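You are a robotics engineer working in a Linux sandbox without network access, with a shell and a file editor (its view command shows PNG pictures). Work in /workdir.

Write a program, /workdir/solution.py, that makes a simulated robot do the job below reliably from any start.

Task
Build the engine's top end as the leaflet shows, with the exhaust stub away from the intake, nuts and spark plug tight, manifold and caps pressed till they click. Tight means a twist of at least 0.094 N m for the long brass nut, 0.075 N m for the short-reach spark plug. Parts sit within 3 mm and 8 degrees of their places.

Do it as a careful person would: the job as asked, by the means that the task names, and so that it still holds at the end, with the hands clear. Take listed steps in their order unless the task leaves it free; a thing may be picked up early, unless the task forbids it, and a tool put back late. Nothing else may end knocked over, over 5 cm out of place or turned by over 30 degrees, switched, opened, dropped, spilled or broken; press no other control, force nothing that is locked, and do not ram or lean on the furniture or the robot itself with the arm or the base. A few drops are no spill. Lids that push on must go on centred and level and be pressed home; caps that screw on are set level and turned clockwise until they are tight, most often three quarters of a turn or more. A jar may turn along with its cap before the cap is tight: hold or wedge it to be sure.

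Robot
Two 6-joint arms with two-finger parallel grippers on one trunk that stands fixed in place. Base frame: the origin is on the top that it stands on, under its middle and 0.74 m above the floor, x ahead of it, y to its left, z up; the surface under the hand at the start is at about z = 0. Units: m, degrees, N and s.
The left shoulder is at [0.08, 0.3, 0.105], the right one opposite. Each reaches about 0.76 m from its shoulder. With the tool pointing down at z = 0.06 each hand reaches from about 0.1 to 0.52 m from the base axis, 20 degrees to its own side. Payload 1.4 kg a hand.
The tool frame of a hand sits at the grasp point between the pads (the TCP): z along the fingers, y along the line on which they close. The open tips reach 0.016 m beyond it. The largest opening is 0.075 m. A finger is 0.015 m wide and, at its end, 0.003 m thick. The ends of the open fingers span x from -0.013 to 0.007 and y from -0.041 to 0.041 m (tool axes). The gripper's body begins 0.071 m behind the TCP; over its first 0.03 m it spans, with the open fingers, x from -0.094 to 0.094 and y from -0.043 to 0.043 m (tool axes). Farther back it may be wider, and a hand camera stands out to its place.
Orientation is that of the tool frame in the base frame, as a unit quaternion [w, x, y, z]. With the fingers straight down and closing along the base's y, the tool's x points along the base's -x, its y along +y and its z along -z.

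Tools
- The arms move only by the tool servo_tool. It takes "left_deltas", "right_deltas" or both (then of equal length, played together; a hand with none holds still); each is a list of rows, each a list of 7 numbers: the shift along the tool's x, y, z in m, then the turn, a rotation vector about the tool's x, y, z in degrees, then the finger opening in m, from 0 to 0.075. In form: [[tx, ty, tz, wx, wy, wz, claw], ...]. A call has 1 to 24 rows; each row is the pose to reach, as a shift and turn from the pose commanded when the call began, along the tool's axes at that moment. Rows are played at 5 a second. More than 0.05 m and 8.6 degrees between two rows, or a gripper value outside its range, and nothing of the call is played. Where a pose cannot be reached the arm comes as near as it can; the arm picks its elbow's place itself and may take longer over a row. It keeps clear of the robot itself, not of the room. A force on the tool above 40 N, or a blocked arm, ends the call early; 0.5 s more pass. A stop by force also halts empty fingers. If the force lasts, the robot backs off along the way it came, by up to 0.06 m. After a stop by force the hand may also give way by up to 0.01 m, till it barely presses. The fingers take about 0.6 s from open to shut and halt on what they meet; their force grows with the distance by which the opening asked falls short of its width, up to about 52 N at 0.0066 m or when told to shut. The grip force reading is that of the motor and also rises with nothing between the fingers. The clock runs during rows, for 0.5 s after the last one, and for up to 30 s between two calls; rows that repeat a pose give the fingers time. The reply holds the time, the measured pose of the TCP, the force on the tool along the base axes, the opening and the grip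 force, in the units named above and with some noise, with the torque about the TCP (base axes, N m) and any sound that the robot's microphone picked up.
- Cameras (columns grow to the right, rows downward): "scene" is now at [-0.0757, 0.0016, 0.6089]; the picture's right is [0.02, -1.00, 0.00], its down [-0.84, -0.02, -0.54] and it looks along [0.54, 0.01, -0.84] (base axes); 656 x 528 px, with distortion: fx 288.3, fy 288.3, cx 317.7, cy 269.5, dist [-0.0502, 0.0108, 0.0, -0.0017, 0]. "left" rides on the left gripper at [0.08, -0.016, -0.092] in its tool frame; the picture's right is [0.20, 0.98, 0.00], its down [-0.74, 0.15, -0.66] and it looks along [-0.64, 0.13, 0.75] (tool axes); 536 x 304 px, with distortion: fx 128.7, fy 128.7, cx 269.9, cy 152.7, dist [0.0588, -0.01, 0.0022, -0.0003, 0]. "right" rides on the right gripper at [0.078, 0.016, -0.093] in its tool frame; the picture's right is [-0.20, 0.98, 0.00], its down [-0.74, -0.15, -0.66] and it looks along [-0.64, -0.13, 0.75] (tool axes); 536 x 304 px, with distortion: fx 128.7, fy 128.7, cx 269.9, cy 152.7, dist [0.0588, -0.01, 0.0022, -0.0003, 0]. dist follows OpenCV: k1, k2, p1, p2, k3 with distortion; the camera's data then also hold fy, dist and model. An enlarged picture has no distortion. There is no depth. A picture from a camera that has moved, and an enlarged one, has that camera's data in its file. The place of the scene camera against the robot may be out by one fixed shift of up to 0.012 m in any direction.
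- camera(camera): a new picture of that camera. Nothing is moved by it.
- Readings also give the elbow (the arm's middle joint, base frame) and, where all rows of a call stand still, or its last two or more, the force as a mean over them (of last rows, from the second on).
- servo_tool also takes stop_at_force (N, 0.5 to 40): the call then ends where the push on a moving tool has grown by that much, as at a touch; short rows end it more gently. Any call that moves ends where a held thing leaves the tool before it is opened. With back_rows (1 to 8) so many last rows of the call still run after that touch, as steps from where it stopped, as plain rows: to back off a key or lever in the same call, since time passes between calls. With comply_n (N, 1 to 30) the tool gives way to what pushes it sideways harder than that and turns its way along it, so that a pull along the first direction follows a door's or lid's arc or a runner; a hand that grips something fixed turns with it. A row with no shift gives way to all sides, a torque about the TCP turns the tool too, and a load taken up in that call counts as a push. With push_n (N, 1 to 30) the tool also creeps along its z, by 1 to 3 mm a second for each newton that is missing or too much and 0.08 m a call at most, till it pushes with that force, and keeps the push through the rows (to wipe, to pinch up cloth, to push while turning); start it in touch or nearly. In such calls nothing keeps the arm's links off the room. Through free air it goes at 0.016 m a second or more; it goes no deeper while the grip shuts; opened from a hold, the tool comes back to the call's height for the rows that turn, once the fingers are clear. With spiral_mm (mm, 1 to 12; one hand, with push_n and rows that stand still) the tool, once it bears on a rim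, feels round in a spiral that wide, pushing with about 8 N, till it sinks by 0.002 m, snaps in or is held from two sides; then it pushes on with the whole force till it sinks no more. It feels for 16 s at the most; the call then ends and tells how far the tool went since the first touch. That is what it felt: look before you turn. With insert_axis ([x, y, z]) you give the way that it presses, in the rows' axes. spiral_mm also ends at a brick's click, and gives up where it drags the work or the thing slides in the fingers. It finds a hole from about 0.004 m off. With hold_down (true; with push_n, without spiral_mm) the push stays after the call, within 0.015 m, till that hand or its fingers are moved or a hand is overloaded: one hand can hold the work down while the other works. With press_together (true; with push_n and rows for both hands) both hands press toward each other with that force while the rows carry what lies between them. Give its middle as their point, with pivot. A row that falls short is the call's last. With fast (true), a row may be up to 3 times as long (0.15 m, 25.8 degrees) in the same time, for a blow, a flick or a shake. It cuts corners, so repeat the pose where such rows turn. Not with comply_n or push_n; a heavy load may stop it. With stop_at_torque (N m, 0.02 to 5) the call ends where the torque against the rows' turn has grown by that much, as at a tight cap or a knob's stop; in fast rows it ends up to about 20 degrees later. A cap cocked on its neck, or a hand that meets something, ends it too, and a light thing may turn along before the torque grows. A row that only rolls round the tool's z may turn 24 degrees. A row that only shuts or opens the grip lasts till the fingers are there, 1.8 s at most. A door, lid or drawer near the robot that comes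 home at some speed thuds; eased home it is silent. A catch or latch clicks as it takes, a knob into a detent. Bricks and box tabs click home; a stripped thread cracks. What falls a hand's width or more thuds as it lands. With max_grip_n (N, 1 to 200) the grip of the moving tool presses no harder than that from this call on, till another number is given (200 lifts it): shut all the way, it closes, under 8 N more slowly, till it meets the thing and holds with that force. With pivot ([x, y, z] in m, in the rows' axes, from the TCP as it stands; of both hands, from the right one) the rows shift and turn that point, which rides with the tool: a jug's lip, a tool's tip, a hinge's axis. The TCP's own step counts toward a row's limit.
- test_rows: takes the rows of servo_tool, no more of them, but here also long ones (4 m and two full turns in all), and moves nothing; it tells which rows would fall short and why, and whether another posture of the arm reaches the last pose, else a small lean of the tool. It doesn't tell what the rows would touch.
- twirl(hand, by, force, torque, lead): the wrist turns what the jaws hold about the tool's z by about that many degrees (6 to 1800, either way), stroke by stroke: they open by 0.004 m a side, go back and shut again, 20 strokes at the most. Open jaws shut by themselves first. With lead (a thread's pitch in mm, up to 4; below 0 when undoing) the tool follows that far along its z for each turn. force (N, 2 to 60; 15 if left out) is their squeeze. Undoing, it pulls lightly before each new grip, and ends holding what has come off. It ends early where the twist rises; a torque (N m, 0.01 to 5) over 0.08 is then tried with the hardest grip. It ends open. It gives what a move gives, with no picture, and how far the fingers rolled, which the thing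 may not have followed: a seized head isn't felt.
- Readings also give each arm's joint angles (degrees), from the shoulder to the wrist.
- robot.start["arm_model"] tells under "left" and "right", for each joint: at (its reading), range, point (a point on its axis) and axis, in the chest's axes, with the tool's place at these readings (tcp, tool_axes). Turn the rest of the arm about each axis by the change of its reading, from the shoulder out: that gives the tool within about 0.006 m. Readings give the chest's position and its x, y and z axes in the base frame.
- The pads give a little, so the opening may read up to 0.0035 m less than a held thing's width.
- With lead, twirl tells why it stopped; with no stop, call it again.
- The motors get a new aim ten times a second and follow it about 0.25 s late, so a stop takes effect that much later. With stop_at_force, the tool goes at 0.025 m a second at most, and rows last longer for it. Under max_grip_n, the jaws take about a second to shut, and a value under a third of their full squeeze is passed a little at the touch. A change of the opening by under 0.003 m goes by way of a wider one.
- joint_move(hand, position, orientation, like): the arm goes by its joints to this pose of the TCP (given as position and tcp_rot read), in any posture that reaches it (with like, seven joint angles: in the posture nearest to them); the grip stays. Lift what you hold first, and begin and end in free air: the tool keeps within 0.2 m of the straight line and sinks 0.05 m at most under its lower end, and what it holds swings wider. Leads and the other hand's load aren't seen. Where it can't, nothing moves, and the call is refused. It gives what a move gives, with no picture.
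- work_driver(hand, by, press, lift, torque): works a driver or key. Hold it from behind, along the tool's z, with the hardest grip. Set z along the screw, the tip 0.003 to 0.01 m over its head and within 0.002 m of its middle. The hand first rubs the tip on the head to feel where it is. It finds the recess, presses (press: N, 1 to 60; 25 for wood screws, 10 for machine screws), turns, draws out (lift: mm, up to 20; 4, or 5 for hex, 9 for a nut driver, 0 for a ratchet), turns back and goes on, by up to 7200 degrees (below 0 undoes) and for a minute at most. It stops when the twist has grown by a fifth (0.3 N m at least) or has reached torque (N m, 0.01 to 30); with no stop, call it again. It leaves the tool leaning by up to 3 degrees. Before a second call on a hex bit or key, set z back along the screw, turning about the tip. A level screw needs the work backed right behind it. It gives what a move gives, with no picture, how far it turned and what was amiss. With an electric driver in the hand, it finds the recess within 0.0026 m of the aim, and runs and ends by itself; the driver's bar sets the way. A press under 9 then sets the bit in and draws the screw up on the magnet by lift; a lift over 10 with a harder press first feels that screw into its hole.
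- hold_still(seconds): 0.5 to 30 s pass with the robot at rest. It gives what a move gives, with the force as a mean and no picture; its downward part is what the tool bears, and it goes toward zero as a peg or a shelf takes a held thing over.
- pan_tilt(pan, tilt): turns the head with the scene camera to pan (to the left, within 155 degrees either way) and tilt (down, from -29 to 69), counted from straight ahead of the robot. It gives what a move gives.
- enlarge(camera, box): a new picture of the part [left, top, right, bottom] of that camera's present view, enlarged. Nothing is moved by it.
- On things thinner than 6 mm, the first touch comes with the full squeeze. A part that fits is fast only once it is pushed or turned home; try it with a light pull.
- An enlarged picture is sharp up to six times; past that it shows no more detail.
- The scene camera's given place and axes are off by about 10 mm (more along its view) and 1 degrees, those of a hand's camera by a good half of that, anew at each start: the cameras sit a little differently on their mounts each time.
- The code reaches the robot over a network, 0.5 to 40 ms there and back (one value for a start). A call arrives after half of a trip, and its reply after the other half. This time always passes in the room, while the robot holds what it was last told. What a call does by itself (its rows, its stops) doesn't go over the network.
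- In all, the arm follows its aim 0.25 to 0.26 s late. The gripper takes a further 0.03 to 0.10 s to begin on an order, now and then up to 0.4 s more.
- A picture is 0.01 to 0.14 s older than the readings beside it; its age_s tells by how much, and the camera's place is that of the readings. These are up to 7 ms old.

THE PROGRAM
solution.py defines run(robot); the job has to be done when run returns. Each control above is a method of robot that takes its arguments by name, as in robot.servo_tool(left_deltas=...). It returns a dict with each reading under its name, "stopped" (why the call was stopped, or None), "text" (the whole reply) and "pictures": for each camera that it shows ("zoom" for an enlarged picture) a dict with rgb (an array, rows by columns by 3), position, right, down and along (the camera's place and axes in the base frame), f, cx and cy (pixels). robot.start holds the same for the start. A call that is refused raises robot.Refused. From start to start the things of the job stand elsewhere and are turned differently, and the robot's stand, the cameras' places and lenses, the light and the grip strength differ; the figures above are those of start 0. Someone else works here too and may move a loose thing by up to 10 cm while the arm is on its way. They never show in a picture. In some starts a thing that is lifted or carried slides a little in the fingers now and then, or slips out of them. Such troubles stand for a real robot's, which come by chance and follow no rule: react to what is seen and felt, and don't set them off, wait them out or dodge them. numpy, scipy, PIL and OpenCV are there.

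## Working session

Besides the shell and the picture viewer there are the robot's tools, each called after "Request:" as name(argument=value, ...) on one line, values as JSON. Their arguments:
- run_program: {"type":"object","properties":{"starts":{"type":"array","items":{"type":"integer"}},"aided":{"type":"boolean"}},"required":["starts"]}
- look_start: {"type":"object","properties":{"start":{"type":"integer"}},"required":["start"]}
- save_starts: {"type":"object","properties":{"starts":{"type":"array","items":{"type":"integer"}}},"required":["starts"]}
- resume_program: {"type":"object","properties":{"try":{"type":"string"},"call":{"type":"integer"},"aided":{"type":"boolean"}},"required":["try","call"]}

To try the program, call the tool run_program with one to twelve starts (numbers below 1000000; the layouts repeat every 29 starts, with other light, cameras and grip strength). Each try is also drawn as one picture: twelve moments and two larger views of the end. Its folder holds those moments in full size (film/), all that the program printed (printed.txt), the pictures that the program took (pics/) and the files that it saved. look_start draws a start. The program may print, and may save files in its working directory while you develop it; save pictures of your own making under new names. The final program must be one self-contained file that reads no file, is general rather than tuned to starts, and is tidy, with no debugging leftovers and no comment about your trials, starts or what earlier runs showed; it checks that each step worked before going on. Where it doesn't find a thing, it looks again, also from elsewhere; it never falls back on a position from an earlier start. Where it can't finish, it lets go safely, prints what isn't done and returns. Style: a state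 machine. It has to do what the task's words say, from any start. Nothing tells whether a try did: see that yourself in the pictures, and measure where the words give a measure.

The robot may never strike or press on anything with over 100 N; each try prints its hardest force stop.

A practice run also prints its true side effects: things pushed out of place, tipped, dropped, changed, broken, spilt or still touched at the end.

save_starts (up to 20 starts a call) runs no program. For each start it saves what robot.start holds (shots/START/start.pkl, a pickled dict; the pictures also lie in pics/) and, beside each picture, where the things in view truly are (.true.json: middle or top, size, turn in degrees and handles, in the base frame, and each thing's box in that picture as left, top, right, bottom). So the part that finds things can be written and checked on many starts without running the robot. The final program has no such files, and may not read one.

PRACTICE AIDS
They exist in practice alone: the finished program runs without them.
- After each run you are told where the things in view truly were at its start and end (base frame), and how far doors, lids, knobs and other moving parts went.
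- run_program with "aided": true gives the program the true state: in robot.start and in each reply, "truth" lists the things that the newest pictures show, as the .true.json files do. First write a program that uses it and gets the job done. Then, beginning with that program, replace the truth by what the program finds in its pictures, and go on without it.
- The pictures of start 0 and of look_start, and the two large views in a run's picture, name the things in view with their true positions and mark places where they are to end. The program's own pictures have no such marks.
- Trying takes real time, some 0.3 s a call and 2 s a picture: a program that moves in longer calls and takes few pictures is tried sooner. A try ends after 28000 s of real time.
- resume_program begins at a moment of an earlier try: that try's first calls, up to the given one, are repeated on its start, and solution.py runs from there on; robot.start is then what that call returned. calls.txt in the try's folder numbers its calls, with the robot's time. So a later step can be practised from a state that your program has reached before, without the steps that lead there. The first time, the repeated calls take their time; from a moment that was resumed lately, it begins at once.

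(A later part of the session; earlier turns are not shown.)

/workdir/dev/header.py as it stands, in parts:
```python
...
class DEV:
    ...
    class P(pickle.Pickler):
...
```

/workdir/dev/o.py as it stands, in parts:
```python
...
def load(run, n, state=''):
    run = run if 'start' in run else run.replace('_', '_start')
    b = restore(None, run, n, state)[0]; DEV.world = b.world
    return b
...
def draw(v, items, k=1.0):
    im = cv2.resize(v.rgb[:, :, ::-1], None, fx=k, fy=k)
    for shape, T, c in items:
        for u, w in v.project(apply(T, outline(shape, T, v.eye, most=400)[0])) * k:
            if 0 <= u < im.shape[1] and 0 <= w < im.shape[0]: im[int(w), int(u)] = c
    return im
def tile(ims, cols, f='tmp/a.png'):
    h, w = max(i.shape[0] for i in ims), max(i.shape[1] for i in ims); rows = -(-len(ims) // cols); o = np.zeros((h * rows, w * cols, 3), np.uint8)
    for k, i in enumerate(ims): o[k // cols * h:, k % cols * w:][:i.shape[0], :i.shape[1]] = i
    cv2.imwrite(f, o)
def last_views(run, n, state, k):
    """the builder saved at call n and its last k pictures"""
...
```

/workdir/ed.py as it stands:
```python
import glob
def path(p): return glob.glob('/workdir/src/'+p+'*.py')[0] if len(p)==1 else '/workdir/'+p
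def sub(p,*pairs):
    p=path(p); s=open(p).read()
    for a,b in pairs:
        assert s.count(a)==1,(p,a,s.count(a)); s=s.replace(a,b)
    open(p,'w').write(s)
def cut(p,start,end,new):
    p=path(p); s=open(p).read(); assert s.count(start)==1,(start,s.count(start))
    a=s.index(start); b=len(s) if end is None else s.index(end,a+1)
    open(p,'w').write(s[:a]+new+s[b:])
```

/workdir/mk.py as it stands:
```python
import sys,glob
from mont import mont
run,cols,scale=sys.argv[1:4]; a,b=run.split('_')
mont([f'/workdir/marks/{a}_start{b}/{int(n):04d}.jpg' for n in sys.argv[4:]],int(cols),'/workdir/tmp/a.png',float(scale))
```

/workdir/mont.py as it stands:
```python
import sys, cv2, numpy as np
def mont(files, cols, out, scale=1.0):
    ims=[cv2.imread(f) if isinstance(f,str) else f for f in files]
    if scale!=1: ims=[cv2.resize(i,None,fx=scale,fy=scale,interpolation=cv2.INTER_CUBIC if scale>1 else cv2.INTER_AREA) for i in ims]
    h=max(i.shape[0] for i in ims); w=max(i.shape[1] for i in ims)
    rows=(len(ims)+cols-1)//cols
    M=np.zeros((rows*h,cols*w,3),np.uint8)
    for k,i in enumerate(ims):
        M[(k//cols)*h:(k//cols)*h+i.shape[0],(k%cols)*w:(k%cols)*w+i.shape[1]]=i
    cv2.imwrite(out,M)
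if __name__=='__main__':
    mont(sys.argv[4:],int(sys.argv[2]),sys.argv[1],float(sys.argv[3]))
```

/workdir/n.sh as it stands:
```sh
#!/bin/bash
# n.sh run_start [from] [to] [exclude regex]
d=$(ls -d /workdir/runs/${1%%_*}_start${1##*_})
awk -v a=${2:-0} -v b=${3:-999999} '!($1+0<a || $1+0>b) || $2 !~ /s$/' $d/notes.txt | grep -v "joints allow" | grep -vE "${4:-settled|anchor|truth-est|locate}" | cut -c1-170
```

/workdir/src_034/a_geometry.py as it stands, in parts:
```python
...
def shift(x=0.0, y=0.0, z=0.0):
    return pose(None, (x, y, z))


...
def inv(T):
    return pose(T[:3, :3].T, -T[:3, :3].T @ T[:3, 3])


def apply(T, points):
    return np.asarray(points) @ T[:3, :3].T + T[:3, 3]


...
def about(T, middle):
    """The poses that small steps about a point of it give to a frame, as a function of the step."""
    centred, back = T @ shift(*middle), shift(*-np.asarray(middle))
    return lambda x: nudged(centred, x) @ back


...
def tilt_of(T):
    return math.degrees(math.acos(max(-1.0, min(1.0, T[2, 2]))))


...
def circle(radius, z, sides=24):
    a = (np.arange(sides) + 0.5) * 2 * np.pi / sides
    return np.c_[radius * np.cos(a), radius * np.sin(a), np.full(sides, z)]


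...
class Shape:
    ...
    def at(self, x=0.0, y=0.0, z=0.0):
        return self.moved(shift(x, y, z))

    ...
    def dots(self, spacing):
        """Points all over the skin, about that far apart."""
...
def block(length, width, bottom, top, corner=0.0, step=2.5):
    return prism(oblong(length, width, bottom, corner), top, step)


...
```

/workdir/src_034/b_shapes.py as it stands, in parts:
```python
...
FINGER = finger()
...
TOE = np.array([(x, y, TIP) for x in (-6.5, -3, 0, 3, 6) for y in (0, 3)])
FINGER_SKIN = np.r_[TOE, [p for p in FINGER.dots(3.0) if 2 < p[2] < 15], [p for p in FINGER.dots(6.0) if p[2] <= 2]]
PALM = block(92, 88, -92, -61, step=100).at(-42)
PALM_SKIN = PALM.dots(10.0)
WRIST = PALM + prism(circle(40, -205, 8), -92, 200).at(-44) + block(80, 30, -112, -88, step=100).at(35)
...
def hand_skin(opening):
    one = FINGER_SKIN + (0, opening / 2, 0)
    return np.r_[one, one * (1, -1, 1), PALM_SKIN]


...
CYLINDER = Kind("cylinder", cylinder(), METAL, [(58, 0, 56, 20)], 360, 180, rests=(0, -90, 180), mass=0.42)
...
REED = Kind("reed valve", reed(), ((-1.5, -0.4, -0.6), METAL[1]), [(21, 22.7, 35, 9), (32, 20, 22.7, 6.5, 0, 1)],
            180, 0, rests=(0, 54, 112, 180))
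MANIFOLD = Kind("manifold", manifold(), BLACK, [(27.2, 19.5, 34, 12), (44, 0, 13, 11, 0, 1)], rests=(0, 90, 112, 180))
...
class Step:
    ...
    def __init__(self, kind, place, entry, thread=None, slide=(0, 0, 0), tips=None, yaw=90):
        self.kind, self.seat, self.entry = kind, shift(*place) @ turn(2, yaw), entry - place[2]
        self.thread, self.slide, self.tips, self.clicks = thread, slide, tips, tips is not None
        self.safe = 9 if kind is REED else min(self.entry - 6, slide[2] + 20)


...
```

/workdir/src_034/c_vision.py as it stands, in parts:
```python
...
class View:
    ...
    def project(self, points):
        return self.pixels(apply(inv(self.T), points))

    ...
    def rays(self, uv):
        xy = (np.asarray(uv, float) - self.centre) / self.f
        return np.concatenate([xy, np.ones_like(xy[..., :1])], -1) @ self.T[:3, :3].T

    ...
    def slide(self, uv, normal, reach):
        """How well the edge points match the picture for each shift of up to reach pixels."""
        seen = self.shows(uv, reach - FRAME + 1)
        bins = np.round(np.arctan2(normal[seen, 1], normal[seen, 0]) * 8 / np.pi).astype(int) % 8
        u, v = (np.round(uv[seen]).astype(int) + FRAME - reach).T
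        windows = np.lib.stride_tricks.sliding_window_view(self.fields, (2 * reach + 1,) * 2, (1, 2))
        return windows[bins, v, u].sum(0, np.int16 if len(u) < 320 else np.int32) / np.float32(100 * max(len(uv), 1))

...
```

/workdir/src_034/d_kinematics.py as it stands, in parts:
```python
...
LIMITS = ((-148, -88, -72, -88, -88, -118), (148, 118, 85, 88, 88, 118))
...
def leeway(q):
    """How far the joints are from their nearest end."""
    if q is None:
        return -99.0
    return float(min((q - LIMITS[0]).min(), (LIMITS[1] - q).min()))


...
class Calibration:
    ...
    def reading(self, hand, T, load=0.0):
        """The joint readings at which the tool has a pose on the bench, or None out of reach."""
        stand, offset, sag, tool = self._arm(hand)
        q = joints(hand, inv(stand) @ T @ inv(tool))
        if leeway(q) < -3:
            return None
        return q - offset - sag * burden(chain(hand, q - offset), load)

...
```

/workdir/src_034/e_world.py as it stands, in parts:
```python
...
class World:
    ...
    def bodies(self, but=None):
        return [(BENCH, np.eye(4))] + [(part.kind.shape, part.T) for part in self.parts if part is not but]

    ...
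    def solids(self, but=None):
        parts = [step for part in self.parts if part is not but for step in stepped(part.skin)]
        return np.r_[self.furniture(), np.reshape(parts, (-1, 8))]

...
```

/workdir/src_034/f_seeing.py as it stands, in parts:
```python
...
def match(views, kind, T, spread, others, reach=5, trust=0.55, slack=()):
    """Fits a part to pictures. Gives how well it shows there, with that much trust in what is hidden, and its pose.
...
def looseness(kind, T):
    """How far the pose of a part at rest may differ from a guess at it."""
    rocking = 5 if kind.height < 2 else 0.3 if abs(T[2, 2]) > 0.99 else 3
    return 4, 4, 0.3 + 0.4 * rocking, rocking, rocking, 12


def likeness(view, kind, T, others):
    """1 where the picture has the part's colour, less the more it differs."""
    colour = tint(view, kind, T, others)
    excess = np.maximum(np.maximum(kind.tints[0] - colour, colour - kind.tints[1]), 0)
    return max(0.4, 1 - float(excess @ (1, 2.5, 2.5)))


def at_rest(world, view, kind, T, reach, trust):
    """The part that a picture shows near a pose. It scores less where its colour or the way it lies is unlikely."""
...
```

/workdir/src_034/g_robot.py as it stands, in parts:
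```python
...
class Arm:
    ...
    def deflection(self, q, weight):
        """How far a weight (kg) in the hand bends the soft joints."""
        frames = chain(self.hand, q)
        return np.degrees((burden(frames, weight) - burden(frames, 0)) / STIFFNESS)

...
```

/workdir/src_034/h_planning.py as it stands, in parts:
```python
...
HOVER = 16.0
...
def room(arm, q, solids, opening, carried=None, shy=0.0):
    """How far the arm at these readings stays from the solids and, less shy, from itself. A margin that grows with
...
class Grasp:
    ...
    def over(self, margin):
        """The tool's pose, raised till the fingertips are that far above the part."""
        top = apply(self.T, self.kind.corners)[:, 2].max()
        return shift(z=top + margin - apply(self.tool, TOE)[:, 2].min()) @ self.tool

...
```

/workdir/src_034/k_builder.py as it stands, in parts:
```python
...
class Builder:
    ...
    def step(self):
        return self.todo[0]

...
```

```bash
cd /workdir && cat > tmp/t.py <<'EOF'
exec(open('/workdir/dev/o.py').read())
b,vs=last_views('034_78',926,'ALIGN',3); a=b.arm; v=vs[0]
im=cv2.resize(np.clip(v.rgb[:,:,::-1]*1.6,0,255).astype(np.uint8),None,fx=0.8,fy=0.8)
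for u,w in v.project(apply(a.tool,hand_skin(a.opening)))*0.8: cv2.circle(im,(int(u),int(w)),1,(0,255,0),-1)
tile([im],1)
EOF
python3 tmp/t.py; grep -E "^(91[0-9]|92[0-3]|93[0-6]) " runs/034_start78/log.txt | grep servo | cut -c1-260 | head -24
```

```text
910 1744s servo_tool right 1 {} [318.7 -35.6 134.4] F [1.80 0.10 -0.30] M [0.02 -0.06 -0.01] w 27.30 52.30 wall 3405 cpu 507
911 1746s servo_tool right 4 {} [316.7 -35.5 128.9] F [1.70 1.00 1.00] M [-0.03 0.00 0.01] w 27.30 52.10 wall 3406 cpu 507
912 1751s servo_tool right 24 {} [314.2 -36.5 123.0] F [-4.70 -3.10 -2.40] M [-0.03 -0.06 -0.07] w 27.30 52.30 wall 3413 cpu 507
913 1752s servo_tool right 3 {} [315.4 -33.8 141.2] F [-0.10 -1.00 -1.50] M [0.00 -0.04 0.03] w 27.30 51.80 wall 3415 cpu 507
917 1754s servo_tool right 1 {} [316.0 -34.4 136.0] F [-0.10 0.00 -1.00] M [-0.05 0.04 -0.01] w 27.30 52.60 wall 3421 cpu 508
918 1754s servo_tool right 1 {} [314.8 -33.2 136.0] F [2.60 1.20 1.30] M [-0.06 0.09 0.05] w 27.30 52.30 wall 3422 cpu 508
919 1756s servo_tool right 4 {} [314.8 -33.1 128.1] F [1.30 0.60 0.70] M [-0.02 0.04 0.02] w 27.30 51.80 wall 3425 cpu 508
920 1757s servo_tool right 3 {} [315.1 -32.2 122.0] F [1.30 1.20 4.30] M [0.16 0.10 0.04] w 27.30 51.50 wall 3428 cpu 508
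921 1758s servo_tool right 1 {} [314.9 -32.0 122.0] F [1.00 1.50 4.10] M [0.21 0.07 0.04] w 27.30 51.90 wall 3431 cpu 508
922 1763s servo_tool right 24 {} [311.8 -33.9 121.8] F [1.10 -0.20 1.60] M [0.18 0.03 0.05] w 27.30 52.40 wall 3456 cpu 508
923 1764s servo_tool right 3 {} [314.1 -32.7 141.9] F [-1.80 -2.10 -2.20] M [0.03 -0.03 0.03] w 27.30 52.10 wall 3459 cpu 508
930 1768s servo_tool right 4 {} [316.9 -33.8 126.5] F [0.10 0.10 1.00] M [-0.03 0.03 -0.03] w 27.30 52.00 wall 3469 cpu 509
931 1770s servo_tool right 3 {} [317.9 -32.5 121.5] F [3.10 3.00 6.90] M [0.07 0.12 -0.01] w 27.30 51.90 wall 3475 cpu 509
932 1770s servo_tool right 1 {} [317.4 -32.1 121.2] F [0.80 0.80 5.60] M [0.03 0.11 -0.02] w 27.30 52.20 wall 3478 cpu 509
933 1776s servo_tool right 24 {} [316.4 -32.1 121.9] F [0.60 0.70 4.40] M [0.22 0.08 -0.01] w 27.30 52.10 wall 3505 cpu 509
934 1781s servo_tool right 24 {} [316.8 -32.2 121.8] F [0.90 -0.40 2.90] M [0.26 0.09 0.07] w 27.30 52.00 wall 3529 cpu 509
935 1786s servo_tool right 24 {} [316.1 -33.8 120.9] F [3.70 2.10 5.40] M [0.05 0.08 0.01] w 27.30 51.90 wall 3553 cpu 509
936 1792s servo_tool right 24 {} [318.0 -32.5 121.5] F [-3.30 -4.10 1.50] M [0.38 -0.01 0.01] w 27.30 51.60 wall 3576 cpu 509
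```

View /workdir/tmp/a.png

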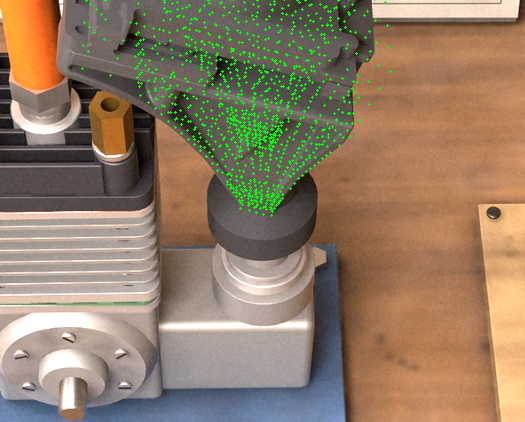

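```bash
cd /workdir && cat > tmp/t.py <<'EOF'
exec(open('/workdir/dev/o.py').read())
b,vs=last_views('034_78',926,'ALIGN',3); a=b.arm; v=vs[0]
eye=apply(inv(a.tool),v.eye); side=np.sign(eye[1])
for uv in [(58,78),(65,82),(100,92),(130,102),(150,110),(170,123),(185,135),(200,151),(215,170),(240,205),(57,20),(352,140),(355,110)]:
    r=inv(a.tool)[:3,:3]@v.rays(np.array(uv)/0.8)
    ts=np.arange(300,800,0.1); P=eye+ts[:,None]*r
    out=[]
    for zs,ys in (((-60,-49,-11.5,3.6,16),(23.6,23.6,7.6,5,3.1)),):
        k=np.abs(side*P[:,1]-a.opening/2-np.interp(P[:,2],zs,ys)).argmin(); out.append(P[k])
    print(uv,*out)
EOF
python3 tmp/t.py; ls runs/034_start78/film | head -30; python3 -c "
import cv2,numpy as np
a=cv2.imread('/workdir/start0/pics/000_scene.png'); print(a.shape)"
```

```text
(58, 78) [-92.8  36.2 -46.5]
(65, 82) [-90.1  35.4 -44.8]
(100, 92) [-78.   35.1 -43.8]
(130, 102) [-67.2  34.2 -41.8]
(150, 110) [-59.6  33.2 -39.4]
(170, 123) [-50.5  30.3 -32.8]
(185, 135) [-42.8  27.3 -25.7]
(200, 151) [-33.7  22.6 -14.8]
(215, 170) [-24.3  20.   -4.1]
(240, 205) [-7.7 17.  14.6]
(57, 20) [-98.9  37.2 -71.2]
(352, 140) [  8.5  37.3 -52.7]
(355, 110) [  3.7  37.3 -66.1]
00_0s.png
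01_74s.png
02_113s.png
03_192s.png
04_297s.png
05_479s.png
06_768s.png
07_1059s.png
08_1308s.png
09_1615s.png
10_1889s.png
11_2328s.png
(528, 656, 3)
```

```bash
cd /workdir && PYTHONPATH=. python3 - <<'EOF'
from ed import *
sub('b',
('''FINGER_SKIN = np.r_[TOE, [p for p in FINGER.dots(3.0) if 2 < p[2] < 15], [p for p in FINGER.dots(6.0) if p[2] <= 2]]
PALM = block(92, 88, -92, -61, step=100).at(-42)
''','''HEEL = [(x, y, max(21 + 0.9 * x, -58)) for x in range(-93, -50, 7) for y in np.linspace(3, min(-0.3 * x, 24), 4)]
FINGER_SKIN = np.r_[TOE, HEEL, [p for p in FINGER.dots(3.0) if 2 < p[2] < 15], [p for p in FINGER.dots(6.0) if p[2] <= 2]]
PALM = block(98, 88, -92, -61, step=100).at(-45)
'''),
('''        self.safe = 9 if kind is REED else min(self.entry - 6, slide[2] + 20)''',
 '''        self.safe = {REED: 9, MANIFOLD: 7}.get(kind, min(self.entry - 6, slide[2] + 20))'''))
EOF
./n.sh 034_37 392 412 "anchor|looked|SEARCH" | cut -c1-220; ./n.sh 034_37 412 690 "anchor|looked|SEARCH|settled" | cut -c1-200 | uniq -f2 | head -50;  grep -E "^(39[6-9]|40[0-6]) " runs/034_start37/log.txt | grep -v enlarge| cut -c1-160
```

```text
393 666s settled 2 [0.11 0.80 0.15] trim [0.02 -1.48 -1.89]
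395 670s dragged [-7.01 5.38 0.80 -0.85 -2.90 -0.62] [-15.8 10.6 0.00]
396 671s == CHOOSE washer
396 671s plan 6.42 left -25 spare 14 shallow 0 slide 1 lift 2.1 bite 0.7 tips 8.2 True [13.6 317.9 10.4] None
396 671s == APPROACH washer
398 683s refind washer 0.52 [-0.26 1.42 0.08] z 8.99 tilt 0.14 unrest 0.01
398 683s plan 5.74 left -25 spare 14 shallow 0 slide 1 lift 2.0 bite 0.8 tips 9.4 True [13.3 319.3 10.5] None
398 683s == TAKE washer
399 692s settled 1 [-0.15 -0.79 -2.45] trim [0.00 0.00 0.00]
402 694s !! {'stopped': 'stopped in row 1 (left hand): the force on the tool passed its limit at 40 N (the readings are from after the stop); the commanded pose is now th
403 695s SETBACK stopped in row 1 (left hand): the force on the tool passed its limit at 40 N (the readings are from after the stop); the commanded pose is now the measur
403 695s == RECOVER washer
404 696s == CHOOSE washer
404 696s plan 7.15 left -25 spare 14 shallow 0 slide 1 lift 2.0 bite 0.8 tips 7.8 True [13.3 319.3 10.5] None
404 696s == APPROACH washer
406 706s refind washer 0.25 [10.5 -4.87 2.67] z 8.58 tilt 27.62 unrest 0.95
408 708s refind washer 0.15 [3.64 -1.84 0.05] z 9.05 tilt 0.12 unrest 0.06
408 708s SETBACK the part isn't where it was seen
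408 708s == RECOVER washer
408 708s == SURVEY washer
422 714s found washer 0.46 [-93.9 118.9 7.39] 85.10 88.66
424 726s refind washer 0.31 [-0.04 0.15 -0.16] z -0.24 tilt 88.18 unrest 0.38
424 726s found washer 0.43 [-93.9 118.9 7.39] 85.10 88.66
470 844s found washer 0.43 [357.9 -479.9 6.96] 38.92 91.48
473 852s refind washer 0.28 [-10.5 23.7 0.70] z 0.18 tilt 92.30 unrest 1.05
473 852s found washer 0.43 [357.9 -479.9 6.96] 38.92 91.48
475 858s == CHOOSE washer
475 858s plan 11.97 right 40 spare 14 shallow 0 slide -2 lift 8.0 bite 1.1 tips 9.6 True [357.9 -479.9 6.96] None
475 858s == APPROACH washer
477 877s refind washer 0.15 [4.39 -6.26 -5.49] z -0.03 tilt 0.06 unrest 0.03
479 880s refind washer 0.09 [-1.52 -1.22 0.94] z 0.42 tilt 92.51 unrest 1.40
479 880s SETBACK the part isn't where it was seen
479 880s == RECOVER washer
479 880s == SURVEY washer
537 1003s == CHOOSE washer
553 1028s found washer 0.40 [-219.3 -344.9 3.93] 0.34 0.01
555 1037s refind washer 0.19 [-4.63 -3.17 2.97] z 2.12 tilt 29.53 unrest 50.95
555 1037s found washer 0.43 [-219.3 -344.9 3.93] 0.34 0.01
593 1097s found washer 0.55 [19.5 319.4 16.5] 94.12 91.05
595 1103s refind washer 0.32 [0.32 0.79 0.18] z 9.19 tilt 90.13 unrest 1.07
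595 1103s found washer 0.43 [19.5 319.4 16.5] 94.12 91.05
603 1124s found washer 0.51 [18.9 320.5 16.4] 95.49 88.94
605 1129s refind washer 0.34 [0.90 -0.31 0.27] z 9.26 tilt 89.80 unrest 1.14
605 1129s found washer 0.43 [18.9 320.5 16.4] 95.49 88.94
619 1160s found washer 0.50 [20.1 320.5 16.4] 88.43 91.45
621 1167s refind washer 0.29 [-0.46 -0.51 -0.03] z 8.87 tilt 91.31 unrest 0.75
621 1167s found washer 0.43 [20.1 320.5 16.4] 88.43 91.45
661 1268s == CHOOSE washer
661 1268s plan 18.20 left 50 spare 9 shallow 0 slide -2 lift 9.8 bite 0.3 tips 4.8 True [20.1 320.5 16.4] None
661 1268s == APPROACH washer
664 1295s refind washer 0.55 [-1.07 0.53 0.58] z 9.47 tilt 91.62 unrest 1.36
664 1295s plan 16.65 left 50 spare 9 shallow 0 slide -2 lift 9.2 bite 0.7 tips 5.2 True [19.0 321.1 16.9] None
664 1295s == TAKE washer
668 1311s closed 12.70 [-1.09 1.70 -1.84 0.30 0.47 0.31]
670 1314s == OFFER washer
670 1314s placing 7.06 30.00 6 (0, 0)
677 1322s inspect 0.64 [0.00 0.20 0.70] [0.01 -0.20 -0.42 -0.15 -2.52 -0.21]
677 1322s placing 7.90 30.00 6 (0, 0)
677 1322s == ALIGN washer
679 1324s == ENTER washer
680 1325s peck [1.22 0.20 12.4 -0.17 -0.44 0.13] sunk -0.38
681 1331s stir [-0.94 -0.01 7.63 0.02 1.23 -0.32] sunk 4.37
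684 1333s tug 2.56 [0.21 -0.26 9.24 -0.36 -0.02 -0.25]
684 1333s == SLIDE washer
685 1334s lower 0 [-0.83 -0.80 9.14 -0.53 0.01 -0.21]
686 1339s lower 1 [0.66 0.46 7.69 0.27 -0.02 -0.18]
686 1339s == RELEASE washer
686 1339s released [0.66 0.46 7.69 0.27 -0.02 -0.18]
688 1342s == CHECK washer
396 671s servo_tool left 3 {} [307.2 285.0 38.4] F [-0.50 0.30 -2.00] M [-0.03 -0.07 -0.04] w 0.00 40.40 wall 1444 cpu 242
397 683s servo_tool left 16 {} [319.8 272.7 36.8] F [-0.30 -0.50 0.60] M [0.03 0.03 -0.02] w 29.10 0.00 wall 1465 cpu 250
399 692s servo_tool left 2 {} [320.5 276.3 28.5] F [-0.30 -0.80 0.90] M [0.05 0.03 0.03] w 29.10 0.10 wall 1484 cpu 258
400 692s servo_tool left 2 {} [320.3 276.0 19.5] F [-2.20 0.20 2.30] M [0.04 0.06 0.03] w 29.10 0.10 wall 1485 cpu 258
401 693s servo_tool left 1 {} [319.8 276.0 19.4] F [3.40 -0.40 6.10] M [-0.03 0.04 -0.05] w 29.10 0.10 wall 1485 cpu 258
402 694s servo_tool left 2 {'max_grip_n': 200} [322.0 276.0 27.3] F [-1.80 -0.10 -0.70] M [0.00 -0.03 0.01] w 2.10 53.00 wall 1487 cpu 258
403 695s joint_move right 0 {'hand': 'left', 'position': [0.3219999999999999, 0.276, 0.027299999999999897], 'orientation': [0.1840817504512162, -0.0260115516939
404 696s servo_tool left 5 {} [321.0 276.1 55.1] F [-4.00 -0.80 -3.50] M [-0.03 -0.12 0.08] w 29.10 0.00 wall 1490 cpu 258
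405 706s servo_tool left 4 {} [319.6 275.1 40.2] F [1.60 0.20 1.10] M [0.01 0.09 0.09] w 29.10 0.00 wall 1509 cpu 266
```

```bash
cd /workdir && ./n.sh 034_78 136 160 "anchor|looked|SEARCH" | cut -c1-200; echo ...; ./n.sh 034_78 208 312 "anchor|looked|SEARCH|settled|placing" | cut -c1-190 | uniq -f2
```

```text
139 212s inspect 0.74 [0.62 0.32 0.75] [-1.15 0.08 1.52 0.02 -0.73 0.00]
139 212s placing 1.60 90.00 7 (0, 0)
139 212s == ALIGN base gasket
142 216s settled 3 [-0.33 -0.46 0.40] trim [-0.35 0.71 1.85]
142 216s == ENTER base gasket
143 217s peck [0.29 0.61 90.5 0.22 0.13 0.21] sunk 3.51
143 217s == SLIDE base gasket
144 218s lower 0 [0.22 0.71 78.1 0.28 0.26 0.20]
145 219s lower 0 [1.21 0.17 66.4 0.15 0.06 0.20]
146 220s lower 0 [-0.20 0.99 54.2 0.21 0.13 0.19]
147 222s lower 0 [0.57 0.96 43.7 0.01 -0.23 0.13]
148 222s lower 0 [1.24 0.88 33.7 -0.08 -0.37 0.23]
149 223s lower 0 [1.01 1.12 24.0 -0.06 -0.39 0.15]
150 224s lower 0 [1.74 0.81 14.7 -0.07 -0.41 0.15]
151 225s lower 0 [1.27 1.09 10.5 -0.08 -0.41 0.19]
152 226s lower 0 [1.20 1.12 10.4 -0.07 -0.39 0.20]
152 226s SETBACK a pose is out of reach
152 226s == RECOVER base gasket
152 226s == RELEASE base gasket
152 226s released [1.20 1.12 10.4 -0.07 -0.39 0.20]
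154 229s == CHECK base gasket
157 229s check base gasket 0.62 [0.70 0.50 0.62] [0.06 0.26 0.23 0.04 -0.70 -0.56] home 0.62
157 229s FITTED base gasket
157 229s == CHOOSE cylinder
157 229s plan 12.07 left -45 spare 9 shallow 0 slide 1 lift -6.0 bite 4.8 tips 7.1 False [2.71 58.1 17.0] 0.00
157 229s == APPROACH cylinder
160 244s refind nut 0.78 [-0.13 -0.61 -0.47] z 7.39 tilt 0.92 unrest 0.61
160 244s plan 11.06 left -45 spare 14 shallow 0 slide 1 lift -5.2 bite 4.8 tips 5.9 False [2.58 57.5 16.5] 0.00
160 244s == TAKE cylinder
...
208 306s refind head gasket 0.80 [0.83 1.25 -0.68] z 9.63 tilt 10.21 unrest 0.88
208 306s plan 3.09 left -20 spare 14 shallow 0 slide 0 lift 3.8 bite 1.0 tips 11.6 True [-22.4 273.5 16.9] None
208 306s == TAKE head gasket
212 311s closed 57.00 [1.96 -0.21 -0.95 -0.15 -0.44 -0.08]
214 313s == OFFER head gasket
215 315s !! {'stopped': 'stopped in row 8 (left hand): the held thing left the tool; the commanded pose is now the measured one'}
216 316s SETBACK stopped in row 8 (left hand): the held thing left the tool; the commanded pose is now the measured one
216 316s == RECOVER head gasket
217 317s == SURVEY head gasket
231 324s found head gasket 0.72 [17.3 213.4 13.6] 93.06 10.78
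249 363s found washer 0.53 [49.9 264.8 10.6] 0.68 0.06
251 368s refind washer 0.69 [-0.25 -0.69 -0.12] z 8.92 tilt 0.08 unrest 0.08
251 368s == CHOOSE head gasket
251 368s == PEER head gasket
253 385s found head gasket 0.89 [16.2 212.4 16.0] 92.85 10.26
253 385s == CHOOSE head gasket
253 385s plan 5.00 left -20 spare 9 shallow 0 slide 1 lift 4.9 bite 0.3 tips 22.2 True [16.2 212.4 16.0] None
253 385s == APPROACH head gasket
255 390s refind head gasket 0.73 [-0.04 0.52 -0.67] z 9.14 tilt 10.37 unrest 1.82
255 390s plan 6.44 left -20 spare 9 shallow 0 slide 1 lift 5.7 bite -0.3 tips 21.8 True [16.2 212.9 15.3] None
255 390s == TAKE head gasket
261 397s closed 56.80 [-2.56 0.69 -0.95 0.30 0.57 0.20]
263 399s == OFFER head gasket
270 405s inspect 0.21 [0.11 0.09 0.30] [-5.21 0.01 -2.39 0.34 4.81 1.88]
270 405s SETBACK the part doesn't show in the fingers
270 405s == RECOVER head gasket
270 405s == OFFER head gasket
273 405s inspect 0.20 [0.09 0.13 0.25] [-7.53 -0.88 -8.12 0.35 13.5 0.03]
273 405s SETBACK the part doesn't show in the fingers
273 405s == RECOVER head gasket
273 405s == OFFER head gasket
276 405s inspect 0.21 [0.09 0.13 0.26] [-7.25 -0.93 -8.20 0.19 13.6 -0.61]
276 405s SETBACK the part doesn't show in the fingers
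276 405s == RECOVER head gasket
276 405s == SET_DOWN head gasket
282 415s !! {'stopped': 'stopped in row 6 (left hand): the held thing left the tool; the commanded pose is now the measured one'}
283 415s SETBACK stopped in row 6 (left hand): the held thing left the tool; the commanded pose is now the measured one
283 415s == RECOVER head gasket
285 418s == SURVEY head gasket
299 425s found head gasket 0.73 [15.2 211.8 17.9] 93.13 11.33
299 425s == CHOOSE head gasket
299 425s plan 3.89 left -20 spare 14 shallow 0 slide 0 lift 4.0 bite 0.9 tips 29.3 True [15.2 211.8 17.9] None
299 425s == APPROACH head gasket
301 431s refind head gasket 0.87 [2.20 0.67 -1.90] z 9.91 tilt 10.34 unrest 1.77
301 431s plan 4.84 left -15 spare 9 shallow 0 slide 0 lift 4.8 bite 0.3 tips 28.7 True [17.4 212.5 16.0] None
301 431s == TAKE head gasket
305 436s closed 57.00 [-2.15 0.37 -0.30 0.01 0.40 -0.11]
307 438s == OFFER head gasket
```

```bash
cd /workdir && python3 mk.py 034_78 3 0.42 255 268 270 && grep -h -A1 -E "plan .*(True|False)" runs/03[0234]_*/notes.txt runs/024_*/notes.txt | grep -B1 -E "TAKE (head|base) gasket" | grep plan | awk '{print $4,$6,$10,$12,$16}' | sort -k5 -n | awk '{printf "(%s l%s s%s b%s) ",$1,$2,$4,$5}'; echo; grep -h "left the tool" runs/0[23]*/notes.txt | grep -c SETBACK; grep -A1 "SETBACK.*left the tool" runs/0[23]*/notes.txt | grep RECOVER | cut -c6-90
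```

```text
(6.44 l-20 s1 b-0.3) (8.09 l-40 s0 b-0.2) (7.97 l-40 s0 b-0.1) (4.84 l-15 s0 b0.3) (3.76 l15 s2 b0.9) (3.07 l-20 s0 b1.0) (3.09 l-20 s0 b1.0) (3.67 l15 s2 b1.2) (3.19 l20 s0 b1.4) (5.42 l-45 s1 b1.6) (5.46 l-45 s1 b1.6) (5.68 l-45 s1 b1.6) (5.93 l-45 s1 b1.6) (4.24 l-40 s0 b1.8) (4.20 l-40 s0 b2.0) (6.19 l-15 s0 b2.4) (5.99 l40 s1 b2.8) (3.83 l-40 s0 b3.0) (3.97 l30 s1 b3.1) (5.08 l-40 s-1 b3.1) (6.30 l-45 s-1 b3.1) (1.76 l-20 s0 b3.2) (4.15 l-40 s-1 b3.2) (4.34 l-40 s-1 b3.2) (4.35 l-40 s-1 b3.2) (5.13 l-40 s-1 b3.2) (3.44 l25 s1 b3.4) (4.09 l30 s1 b3.5) (4.16 l30 s1 b3.5) (2.43 l-30 s0 b3.6) (3.41 l25 s1 b3.6) (3.56 l-40 s0 b3.6) (3.58 l-40 s0 b3.6) (3.58 l-40 s0 b3.6) (3.66 l-40 s0 b3.6) (1.86 l-25 s0 b3.7) (1.86 l-25 s0 b3.7) (1.89 l-25 s0 b3.7) (1.90 l-25 s0 b3.7) (1.90 l-25 s0 b3.7) (1.92 l-25 s0 b3.7) (1.94 l-25 s0 b3.7) (1.96 l-25 s0 b3.7) (1.96 l-25 s0 b3.7) (2.31 l25 s1 b3.7) (3.14 l30 s0 b3.7) (2.29 l25 s1 b3.8) (1.38 l-20 s0 b3.9) (1.39 l-20 s0 b3.9) (1.42 l-20 s0 b3.9) (1.42 l-20 s0 b3.9) (1.42 l-20 s0 b3.9) (1.42 l-20 s0 b3.9) (1.43 l-20 s0 b3.9) (1.44 l-20 s0 b3.9) (1.49 l-20 s0 b3.9) (1.50 l-20 s0 b3.9) (1.50 l-20 s0 b3.9) (1.54 l-20 s0 b3.9) (2.26 l25 s1 b3.9) (6.30 l-20 s-1 b3.9) (6.30 l-20 s-1 b3.9) (6.31 l-20 s-1 b3.9) (2.23 l25 s1 b4.0) (1.84 l25 s0 b4.1) (2.19 l25 s1 b4.1) (2.67 l30 s0 b4.1) (3.06 l25 s1 b4.1) (0.94 l-15 s0 b4.2) (0.97 l-15 s0 b4.2) (0.97 l-15 s0 b4.2) (0.98 l-15 s0 b4.2) (1.07 l-15 s0 b4.2) (2.05 l20 s1 b4.3) (0.55 l-10 s0 b4.6) (1.26 l20 s0 b4.7) (1.28 l20 s0 b4.7) (1.63 l25 s0 b4.7) (3.60 l35 s0 b4.7) (3.81 l35 s0 b4.7) (0.89 l15 s0 b4.8) (0.90 l15 s0 b4.8) (0.90 l15 s0 b4.8) (0.93 l15 s0 b4.8) (1.30 l15 s1 b4.8) (1.44 l15 s1 b4.8) 
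11
020_start8/notes.txt-779 1017s == RECOVER nut
024_start2/notes.txt-391 548s == RECOVER washer
024_start5/notes.txt-152 207s == RECOVER base gasket
030_start18/notes.txt-159 206s == RECOVER cylinder
030_start4/notes.txt-193 359s == RECOVER cylinder
030_start4/notes.txt-641 1281s == RECOVER nut
032_start21/notes.txt-575 1109s == RECOVER nut
033_start32/notes.txt-1087 1826s == RECOVER spark plug
033_start32/notes.txt-1098 1839s == RECOVER spark plug
034_start78/notes.txt-216 316s == RECOVER head gasket
034_start78/notes.txt-283 415s == RECOVER head gasket
```

View /workdir/tmp/a.png

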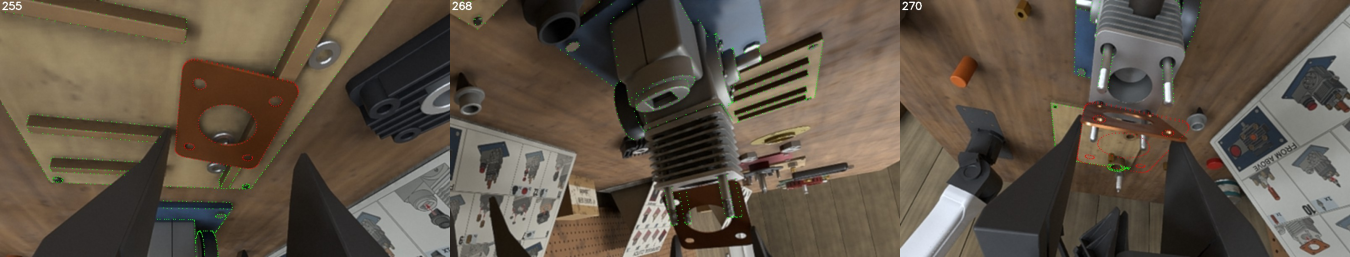

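```bash
cd /workdir && ./n.sh 034_61 708 745 "anchor|looked|SEARCH|settled|placing|RECOVER" | cut -c1-170 | uniq -f2; echo; ./n.sh 034_61 178 290 "anchor|looked|SEARCH|settled|RECOVER" | cut -c1-170 | uniq -f2; python3 mk.py 034_61 3 0.3 720 721 722 182 184 246
```

```text
708 1359s refind spark plug 0.48 [0.27 0.22 0.69] z 0.05 tilt 2.31 unrest 0.06
708 1359s plan 2.44 left -20 spare 14 shallow 0 slide 0 lift -13.5 bite 6.0 tips 10.1 False [102.1 -186.6 34.2] None
708 1359s == TAKE spark plug
713 1365s closed 19.80 [0.83 0.53 -1.42 0.29 0.11 -0.12]
715 1368s == OFFER spark plug
722 1373s inspect 0.28 [0.16 0.31 0.29] [9.11 -1.45 0.58 1.50 -3.06 1.34]
722 1373s SETBACK the part doesn't show in the fingers
722 1373s == OFFER spark plug
725 1373s inspect 0.27 [0.23 0.17 0.27] [2.92 -0.82 4.14 1.17 -8.13 0.71]
725 1373s SETBACK the part doesn't show in the fingers
725 1373s == OFFER spark plug
728 1373s inspect 0.27 [0.22 0.14 0.29] [2.32 -0.51 4.46 0.70 -8.61 -0.33]
728 1373s SETBACK the part doesn't show in the fingers
728 1373s == SET_DOWN spark plug
737 1390s == CHOOSE spark plug
737 1390s plan 3.10 left -25 spare 14 shallow 0 slide 0 lift -24.9 bite 6.0 tips 22.5 False [100.0 -185.3 45.5] None
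737 1390s == APPROACH spark plug
739 1394s refind spark plug 0.53 [-0.80 0.60 -10.1] z 1.22 tilt 2.58 unrest 1.33
739 1394s plan 2.63 left -25 spare 14 shallow 0 slide 0 lift -15.6 bite 6.0 tips 14.2 False [99.2 -184.7 35.4] None
739 1394s == TAKE spark plug
745 1400s closed 19.80 [0.12 0.65 -3.64 0.65 0.42 0.26]

179 288s check base gasket 0.66 [0.73 0.65 0.64] [0.26 1.20 0.11 0.10 -0.63 0.42] home 0.66
179 288s FITTED base gasket
179 288s == CHOOSE cylinder
179 288s plan 2.83 left 30 spare 14 shallow 0 slide 0 lift -35.3 bite 13.6 tips 40.0 False [125.0 395.7 27.6] None
179 288s == APPROACH cylinder
182 297s refind cylinder 0.26 [-13.2 -28.6 14.6] z 0.69 tilt 86.67 unrest 2.31
184 300s refind cylinder 0.16 [-6.35 -0.32 21.2] z 18.81 tilt 2.59 unrest 10.00
184 300s SETBACK the part isn't where it was seen
184 300s == SURVEY cylinder
198 308s stub 0.00 65.56 108.30
198 308s found cylinder 0.82 [155.1 311.7 28.0] -71.70 0.29
198 308s == CHOOSE cylinder
198 308s plan 4.45 left -30 spare 14 shallow 0 slide -1 lift -35.8 bite 10.3 tips 40.0 False [155.1 311.7 28.0] None
198 308s == APPROACH cylinder
200 316s refind cylinder 0.81 [-1.70 0.54 -0.86] z -1.13 tilt 0.32 unrest 1.13
200 316s stub 8.05 0.00 -71.64
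200 316s plan 3.85 left -30 spare 14 shallow 0 slide -1 lift -34.9 bite 10.3 tips 40.0 False [153.4 312.3 27.1] None
200 316s == TAKE cylinder
206 322s closed 57.80 [-0.42 1.02 -2.00 -0.01 -0.02 0.10]
208 324s == OFFER cylinder
208 324s placing 1.53 90.00 0 (0, 0)
216 335s inspect 0.59 [0.52 0.50 0.55] [-1.25 0.14 1.93 -0.24 -2.78 0.11]
216 335s stub 18.27 -39.56 89.73
216 335s placing inf 90.00 0.00 (0, 0)
216 335s == OFFER cylinder
216 335s placing inf 90.00 0.00 (0, 0)
216 335s == SET_DOWN cylinder
224 350s == CHOOSE cylinder
224 350s plan 7.63 left 10 spare 14 shallow 0 slide 0 lift -44.0 bite 12.0 tips 40.0 False [153.9 312.0 35.9] 0.00
224 350s == APPROACH cylinder
226 353s refind cylinder 0.90 [-0.66 -2.95 -8.16] z -0.32 tilt 0.18 unrest 0.32
226 353s stub 17.04 0.00 -71.74
226 353s plan 5.74 left -30 spare 14 shallow 0 slide -1 lift -35.7 bite 10.3 tips 40.0 False [153.3 309.0 27.8] None
226 353s == TAKE cylinder
226 353s == APPROACH cylinder
228 356s refind cylinder 0.76 [-0.45 0.63 -0.42] z -0.76 tilt 179.86 unrest 0.76
228 356s stub -14.57 0.00 -166.48
228 356s plan 51.43 left -135 spare 14 shallow 0 slide 0 lift -28.7 bite 16.4 tips 40.0 False [152.8 309.7 27.3] 90.00
228 356s == TAKE cylinder
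234 373s closed 57.80 [-0.11 0.85 -1.02 0.12 -0.04 0.19]
236 376s == SET_DOWN cylinder
243 392s == CHOOSE cylinder
243 392s plan 9.35 left -90 spare 14 shallow 0 slide 0 lift -48.3 bite 16.5 tips 40.0 False [-160.4 -71.4 54.9] 90.00
243 392s == APPROACH cylinder
246 399s refind cylinder 0.23 [-0.57 15.6 -26.9] z -1.37 tilt 1.84 unrest 1.37
248 401s refind cylinder 0.16 [-0.61 -1.17 1.98] z 12.19 tilt 79.37 unrest 10.00
248 401s SETBACK the part isn't where it was seen
248 401s == SURVEY cylinder
261 406s stub 44.26 -24.48 -87.85
261 406s found cylinder 0.77 [-162.1 -4.70 28.0] -87.85 0.48
261 406s == CHOOSE cylinder
261 406s plan 3.17 left 25 spare 14 shallow 0 slide 0 lift -35.5 bite 13.1 tips 40.0 False [-162.1 -4.70 28.0] None
261 406s == APPROACH cylinder
263 415s refind cylinder 0.83 [0.00 0.36 0.43] z 0.34 tilt 0.12 unrest 0.42
263 415s stub -7.42 -14.86 -88.06
263 415s plan 2.71 left 25 spare 14 shallow 0 slide 0 lift -36.1 bite 13.1 tips 40.0 False [-162.1 -4.34 28.4] None
263 415s == TAKE cylinder
267 420s closed 57.80 [0.03 -0.44 -0.02 0.13 -0.24 0.06]
269 422s !! {'left hand out of reach, approached as far as the arm can': 'row 2 (row 2: joint 4 at its end (1 is at the shoulder); short by 0.008 m and 0.0 degrees)'}
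270 423s SETBACK a pose is out of reach
270 423s == OFFER cylinder
270 423s placing 2.06 90.00 0 (0, 0)
271 424s !! {'left hand out of reach, approached as far as the arm can': 'row 1 (row 1: joint 4 at its end (1 is at the shoulder); short by 0.005 m and 0.0 degrees)'}
272 425s SETBACK a pose is out of reach
272 425s == OFFER cylinder
272 425s placing 2.06 90.00 0 (0, 0)
273 426s !! {'left hand out of reach, approached as far as the arm can': 'row 1 (row 1: joint 4 at its end (1 is at the shoulder); short by 0.006 m and 0.0 degrees)'}
274 426s SETBACK a pose is out of reach
274 426s == OFFER cylinder
274 426s placing 2.06 90.00 0 (0, 0)
282 436s inspect 0.75 [0.70 0.48 0.78] [-3.59 -0.30 3.71 0.38 -3.08 0.14]
282 436s stub 2.99 -57.90 90.07
282 436s placing 2.11 90.00 0 (0, 0)
282 436s == ALIGN cylinder
284 438s == ENTER cylinder
285 440s peck [0.38 0.34 89.4 -0.48 0.26 -0.00] sunk 3.60
285 440s == SLIDE cylinder
286 441s lower 0 [0.21 0.44 77.1 -0.46 0.34 0.01]
287 442s lower 0 [0.42 0.43 64.7 -0.45 0.35 0.01]
288 443s lower 0 [1.04 0.33 53.2 -0.54 0.10 0.13]
289 444s lower 0 [1.05 0.38 41.4 -0.57 -0.00 0.15]
290 445s lower 0 [0.96 0.34 30.0 -0.56 0.10 0.23]
```

View /workdir/tmp/a.png

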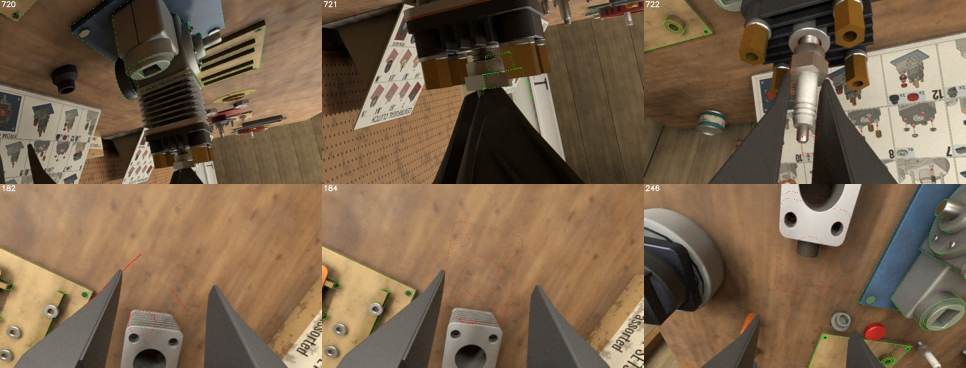

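```bash
cd /workdir && cat > tmp/t.py <<'EOF'
exec(open('/workdir/dev/o.py').read())
b0=load('034_61',226,'APPROACH'); b,vs=last_views('034_61',228,'TAKE',1); p=b.part; w=b.world; v=vs[0]
w.parts.remove(p)
for name,T in (('prior',b0.part.T),('flipped',p.T),('unflipped',about(p.T,CYLINDER.middle)(np.r_[0,0,0,180*p.T[:3,0]])),('unflipped2',about(p.T,CYLINDER.middle)(np.r_[0,0,0,180*p.T[:3,1]]))):
    r=at_rest(w,v,CYLINDER,T,8,0.55); print(name,r.score,match([v],CYLINDER,T,looseness(CYLINDER,T),w.bodies(),8)[0],r.middle,tilt_of(r.T),r.T[:2,0],likeness(v,CYLINDER,r.T,w.bodies()+v.near))
tile([draw(v,[(CYLINDER.shape,b0.part.T,(0,255,0)),(CYLINDER.shape,p.T,(0,0,255))],0.6)],1)
b=load('034_61',216,'OFFER'); a=b.arm; S=b.world.solids()
for h in (0,b.step.entry+9):
    q=a.reading(shift(z=h)@b.step.seat@inv(a.grip)); print(q,leeway(q),room(a,q,S,65))
b=load('034_61',270,'RECOVER'); a=b.arm; print(a.q,leeway(a.q),LIMITS, a.reading(b.grasp.tool), a.reading(b.grasp.over(HOVER)),a.deflection(a.q,a.load),b.rig.readings['left_joint angles'])
EOF
python3 tmp/t.py; sed -n '1,75p' src/d_kinematics.py; python3 -c "
import pickle,glob
s=pickle.load(open(glob.glob('/workdir/shots/*/start.pkl')[0],'rb')); m=s['arm_model']['left']; print([j['range'] for j in m['joints']] if 'joints' in m else m)"
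```

```text
prior 0.7132050344977612 0.779218361429995 [152.8 309.7  27.4] 0.22156123883555762 [ 0.3 -0.9] 0.9152826342399216
flipped 0.7607935023339778 0.8607935023339778 [152.8 309.7  27.4] 179.85941315332892 [-0.3  0.9] 1.0
unflipped 0.7438991941607903 0.8589169672744644 [152.8 309.7  27.3] 0.1618061258079184 [-0.3  0.9] 0.8660897647898944
unflipped2 0.7155390139159782 0.7817683709362446 [152.8 309.7  27.3] 0.20717490152993792 [ 0.3 -0.9] 0.9152826342399216
[-32.7   3.3   9.   63.1 -24.4  55.7] 24.858117177373295 8.815644149780272
[-32.6   9.1 -21.6  88.  -24.4  55.9] 0.020837366937399793 20.64
[-72.7  22.1   9.3  82.5   4.7  15.9] 5.533626203051327 ((-148, -88, -72, -88, -88, -118), (148, 118, 85, 88, 88, 118)) [-72.6  23.   12.3  79.7   4.7  15.9] [-72.4  20.6   7.1  87.4   4.7  16. ] [ 0.   0.6  0.3 -3.3 -0.6  0. ] [72.7, 22.1, 0.0, 99.4, 82.4, 94.8, -15.9]


# ---------------------------------------------------------------- kinematics

SIDE = {"left": 1, "right": -1}
DOWN = pose(np.diag([-1.0, 1.0, -1.0]))
FLANGE = pose(np.array([[0, 0, 1.0], [0, 1, 0], [-1, 0, 0]]), (166.3, 0, -44))
AXES = (2, 1, 1, 1, 2, 0)
LINKS = ((0, 0, 0), (20, 0, 0), (0, 0, 264), (245, 0, 60), (74, 0, 0), (0, 0, 0))
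LIMITS = ((-148, -88, -72, -88, -88, -118), (148, 118, 85, 88, 88, 118))
STIFFNESS = (80, 80, 80, 10, 10, 10)
MASSES = ((1, 1.3, (0, 0, 132)), (2, 0.9, (122, 0, 54)), (3, 0.47, (60, 0, 50)), (4, 0.4, (10, 0, 0)),
          (5, 0.6, (65, 0, -3)))
FINGER_EDGES = np.concatenate([np.linspace(a, b, 8) for a, b in itertools.pairwise(
    ((4, 1, 8), (3, 23, -70), (-87, 24, -72), (-5, 1, 10)))])
CAMERA_EDGE = np.array([(83, -21, -95), (92, -19, -110)])


def foot(hand):
    return np.array([60.0, 300.0 * SIDE[hand], 105.0])


def chain(hand, q):
    """The frames of the six links and of the tool."""
    frames, T = [], shift(*foot(hand))
    for axis, link, angle in zip(AXES, LINKS, q):
        joint = turn(axis, angle)
        joint[:3, 3] = link
        T = T @ joint
        frames.append(T)
    return frames + [T @ FLANGE]


def joints(hand, T):
    """The joint angles for a tool pose, or None beyond the arm's length."""
    wrist = T @ inv(FLANGE)
    x, y, z = wrist[:3, 3] - foot(hand)
    swing = math.degrees(math.atan2(y, x))
    M = turn(2, -swing) @ wrist
    sway, pitch = math.asin(max(-1, min(1, M[1, 0]))), math.atan2(-M[2, 0], M[0, 0])
    roll = math.atan2(-M[1, 2], M[1, 1])
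    out, up = math.hypot(x, y) - 20 - 74 * math.cos(pitch), z + 74 * math.sin(pitch)
    upper, fore = 264, math.hypot(245, 60)
    cosine = (out * out + up * up - upper * upper - fore * fore) / (2 * upper * fore)
    if abs(cosine) > 1:
        return None
    bend = math.acos(cosine)
    shoulder = math.atan2(out, up) - math.atan2(fore * math.sin(bend), upper + fore * cosine)
    elbow = bend - math.atan2(245, 60)
    return np.r_[swing, np.degrees([shoulder, elbow, pitch - shoulder - elbow, sway, roll])]


def leeway(q):
    """How far the joints are from their nearest end."""
    if q is None:
        return -99.0
    return float(min((q - LIMITS[0]).min(), (LIMITS[1] - q).min()))


def berth(hand, q, opening):
    """How far the hand at these readings is outside the zone round its body that the robot won't enter."""
    frames = chain(hand, q)
    if frames[-1][0, 3] > 330:
        return math.inf
    one = FINGER_EDGES + (0, opening / 2, 0)
    points = apply(frames[-1], np.r_[one, one * (1, -1, 1), CAMERA_EDGE * (1, SIDE[hand], 1)])
    x, y, z = points.T
    beyond = np.array([(np.hypot(x - 60, np.maximum(abs(abs(y) - 300) - 70, 0)) - 45, z - 65), (np.hypot(x, y) - 57, z - 56)])
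    stands = np.linalg.norm(np.maximum(beyond, 0), axis=1) + np.minimum(beyond.max(1), 0)
    x, y, z = apply(inv(frames[1]), points).T
    shoulder = np.sqrt((x + 41) ** 2 + (abs(y) + 20) ** 2 + (z - 23) ** 2) - 101.5
    upper_arm = np.sqrt(x * x + y * y + np.minimum(z, 0) ** 2) - 45.5
    return float(min(stands.min(), shoulder.min(), upper_arm.min()))


{'at': [0.39, 25.59, 0.0, 76.23, 79.26, 89.68, 0.45], 'range': [[-148.0, 173.0], [-88.0, 118.0], [0.0, 0.0], [2.0, 175.0], [-88.0, 88.0], [2.0, 178.0], [-118.0, 118.0]], 'point': [[0.06, 0.3, -0.0409], [0.08, 0.2998, 0.0], [0.08, 0.2998, 0.0], [0.194, 0.2991, 0.2381], [0.4461, 0.2973, 0.2467], [0.4842, 0.2971, 0.172], [0.444, 0.2972, 0.1374]], 'axis': [[0.0, 0.0, -1.0], [0.0068, 1.0, 0.0], [0.0, 0.0, 0.0], [0.0068, 1.0, 0.0], [0.0068, 1.0, 0.0], [0.9998, -0.0068, -0.0189], [0.0189, 0.0054, 0.9998]], 'slides': [False, False, False, False, False, False, False], 'tcp': [0.3976, 0.2964, 0.0073], 'tool_axes': [[-0.9998, -0.001, 0.0189], [-0.0011, 1.0, -0.0054], [-0.0189, -0.0054, -0.9998]]}
```

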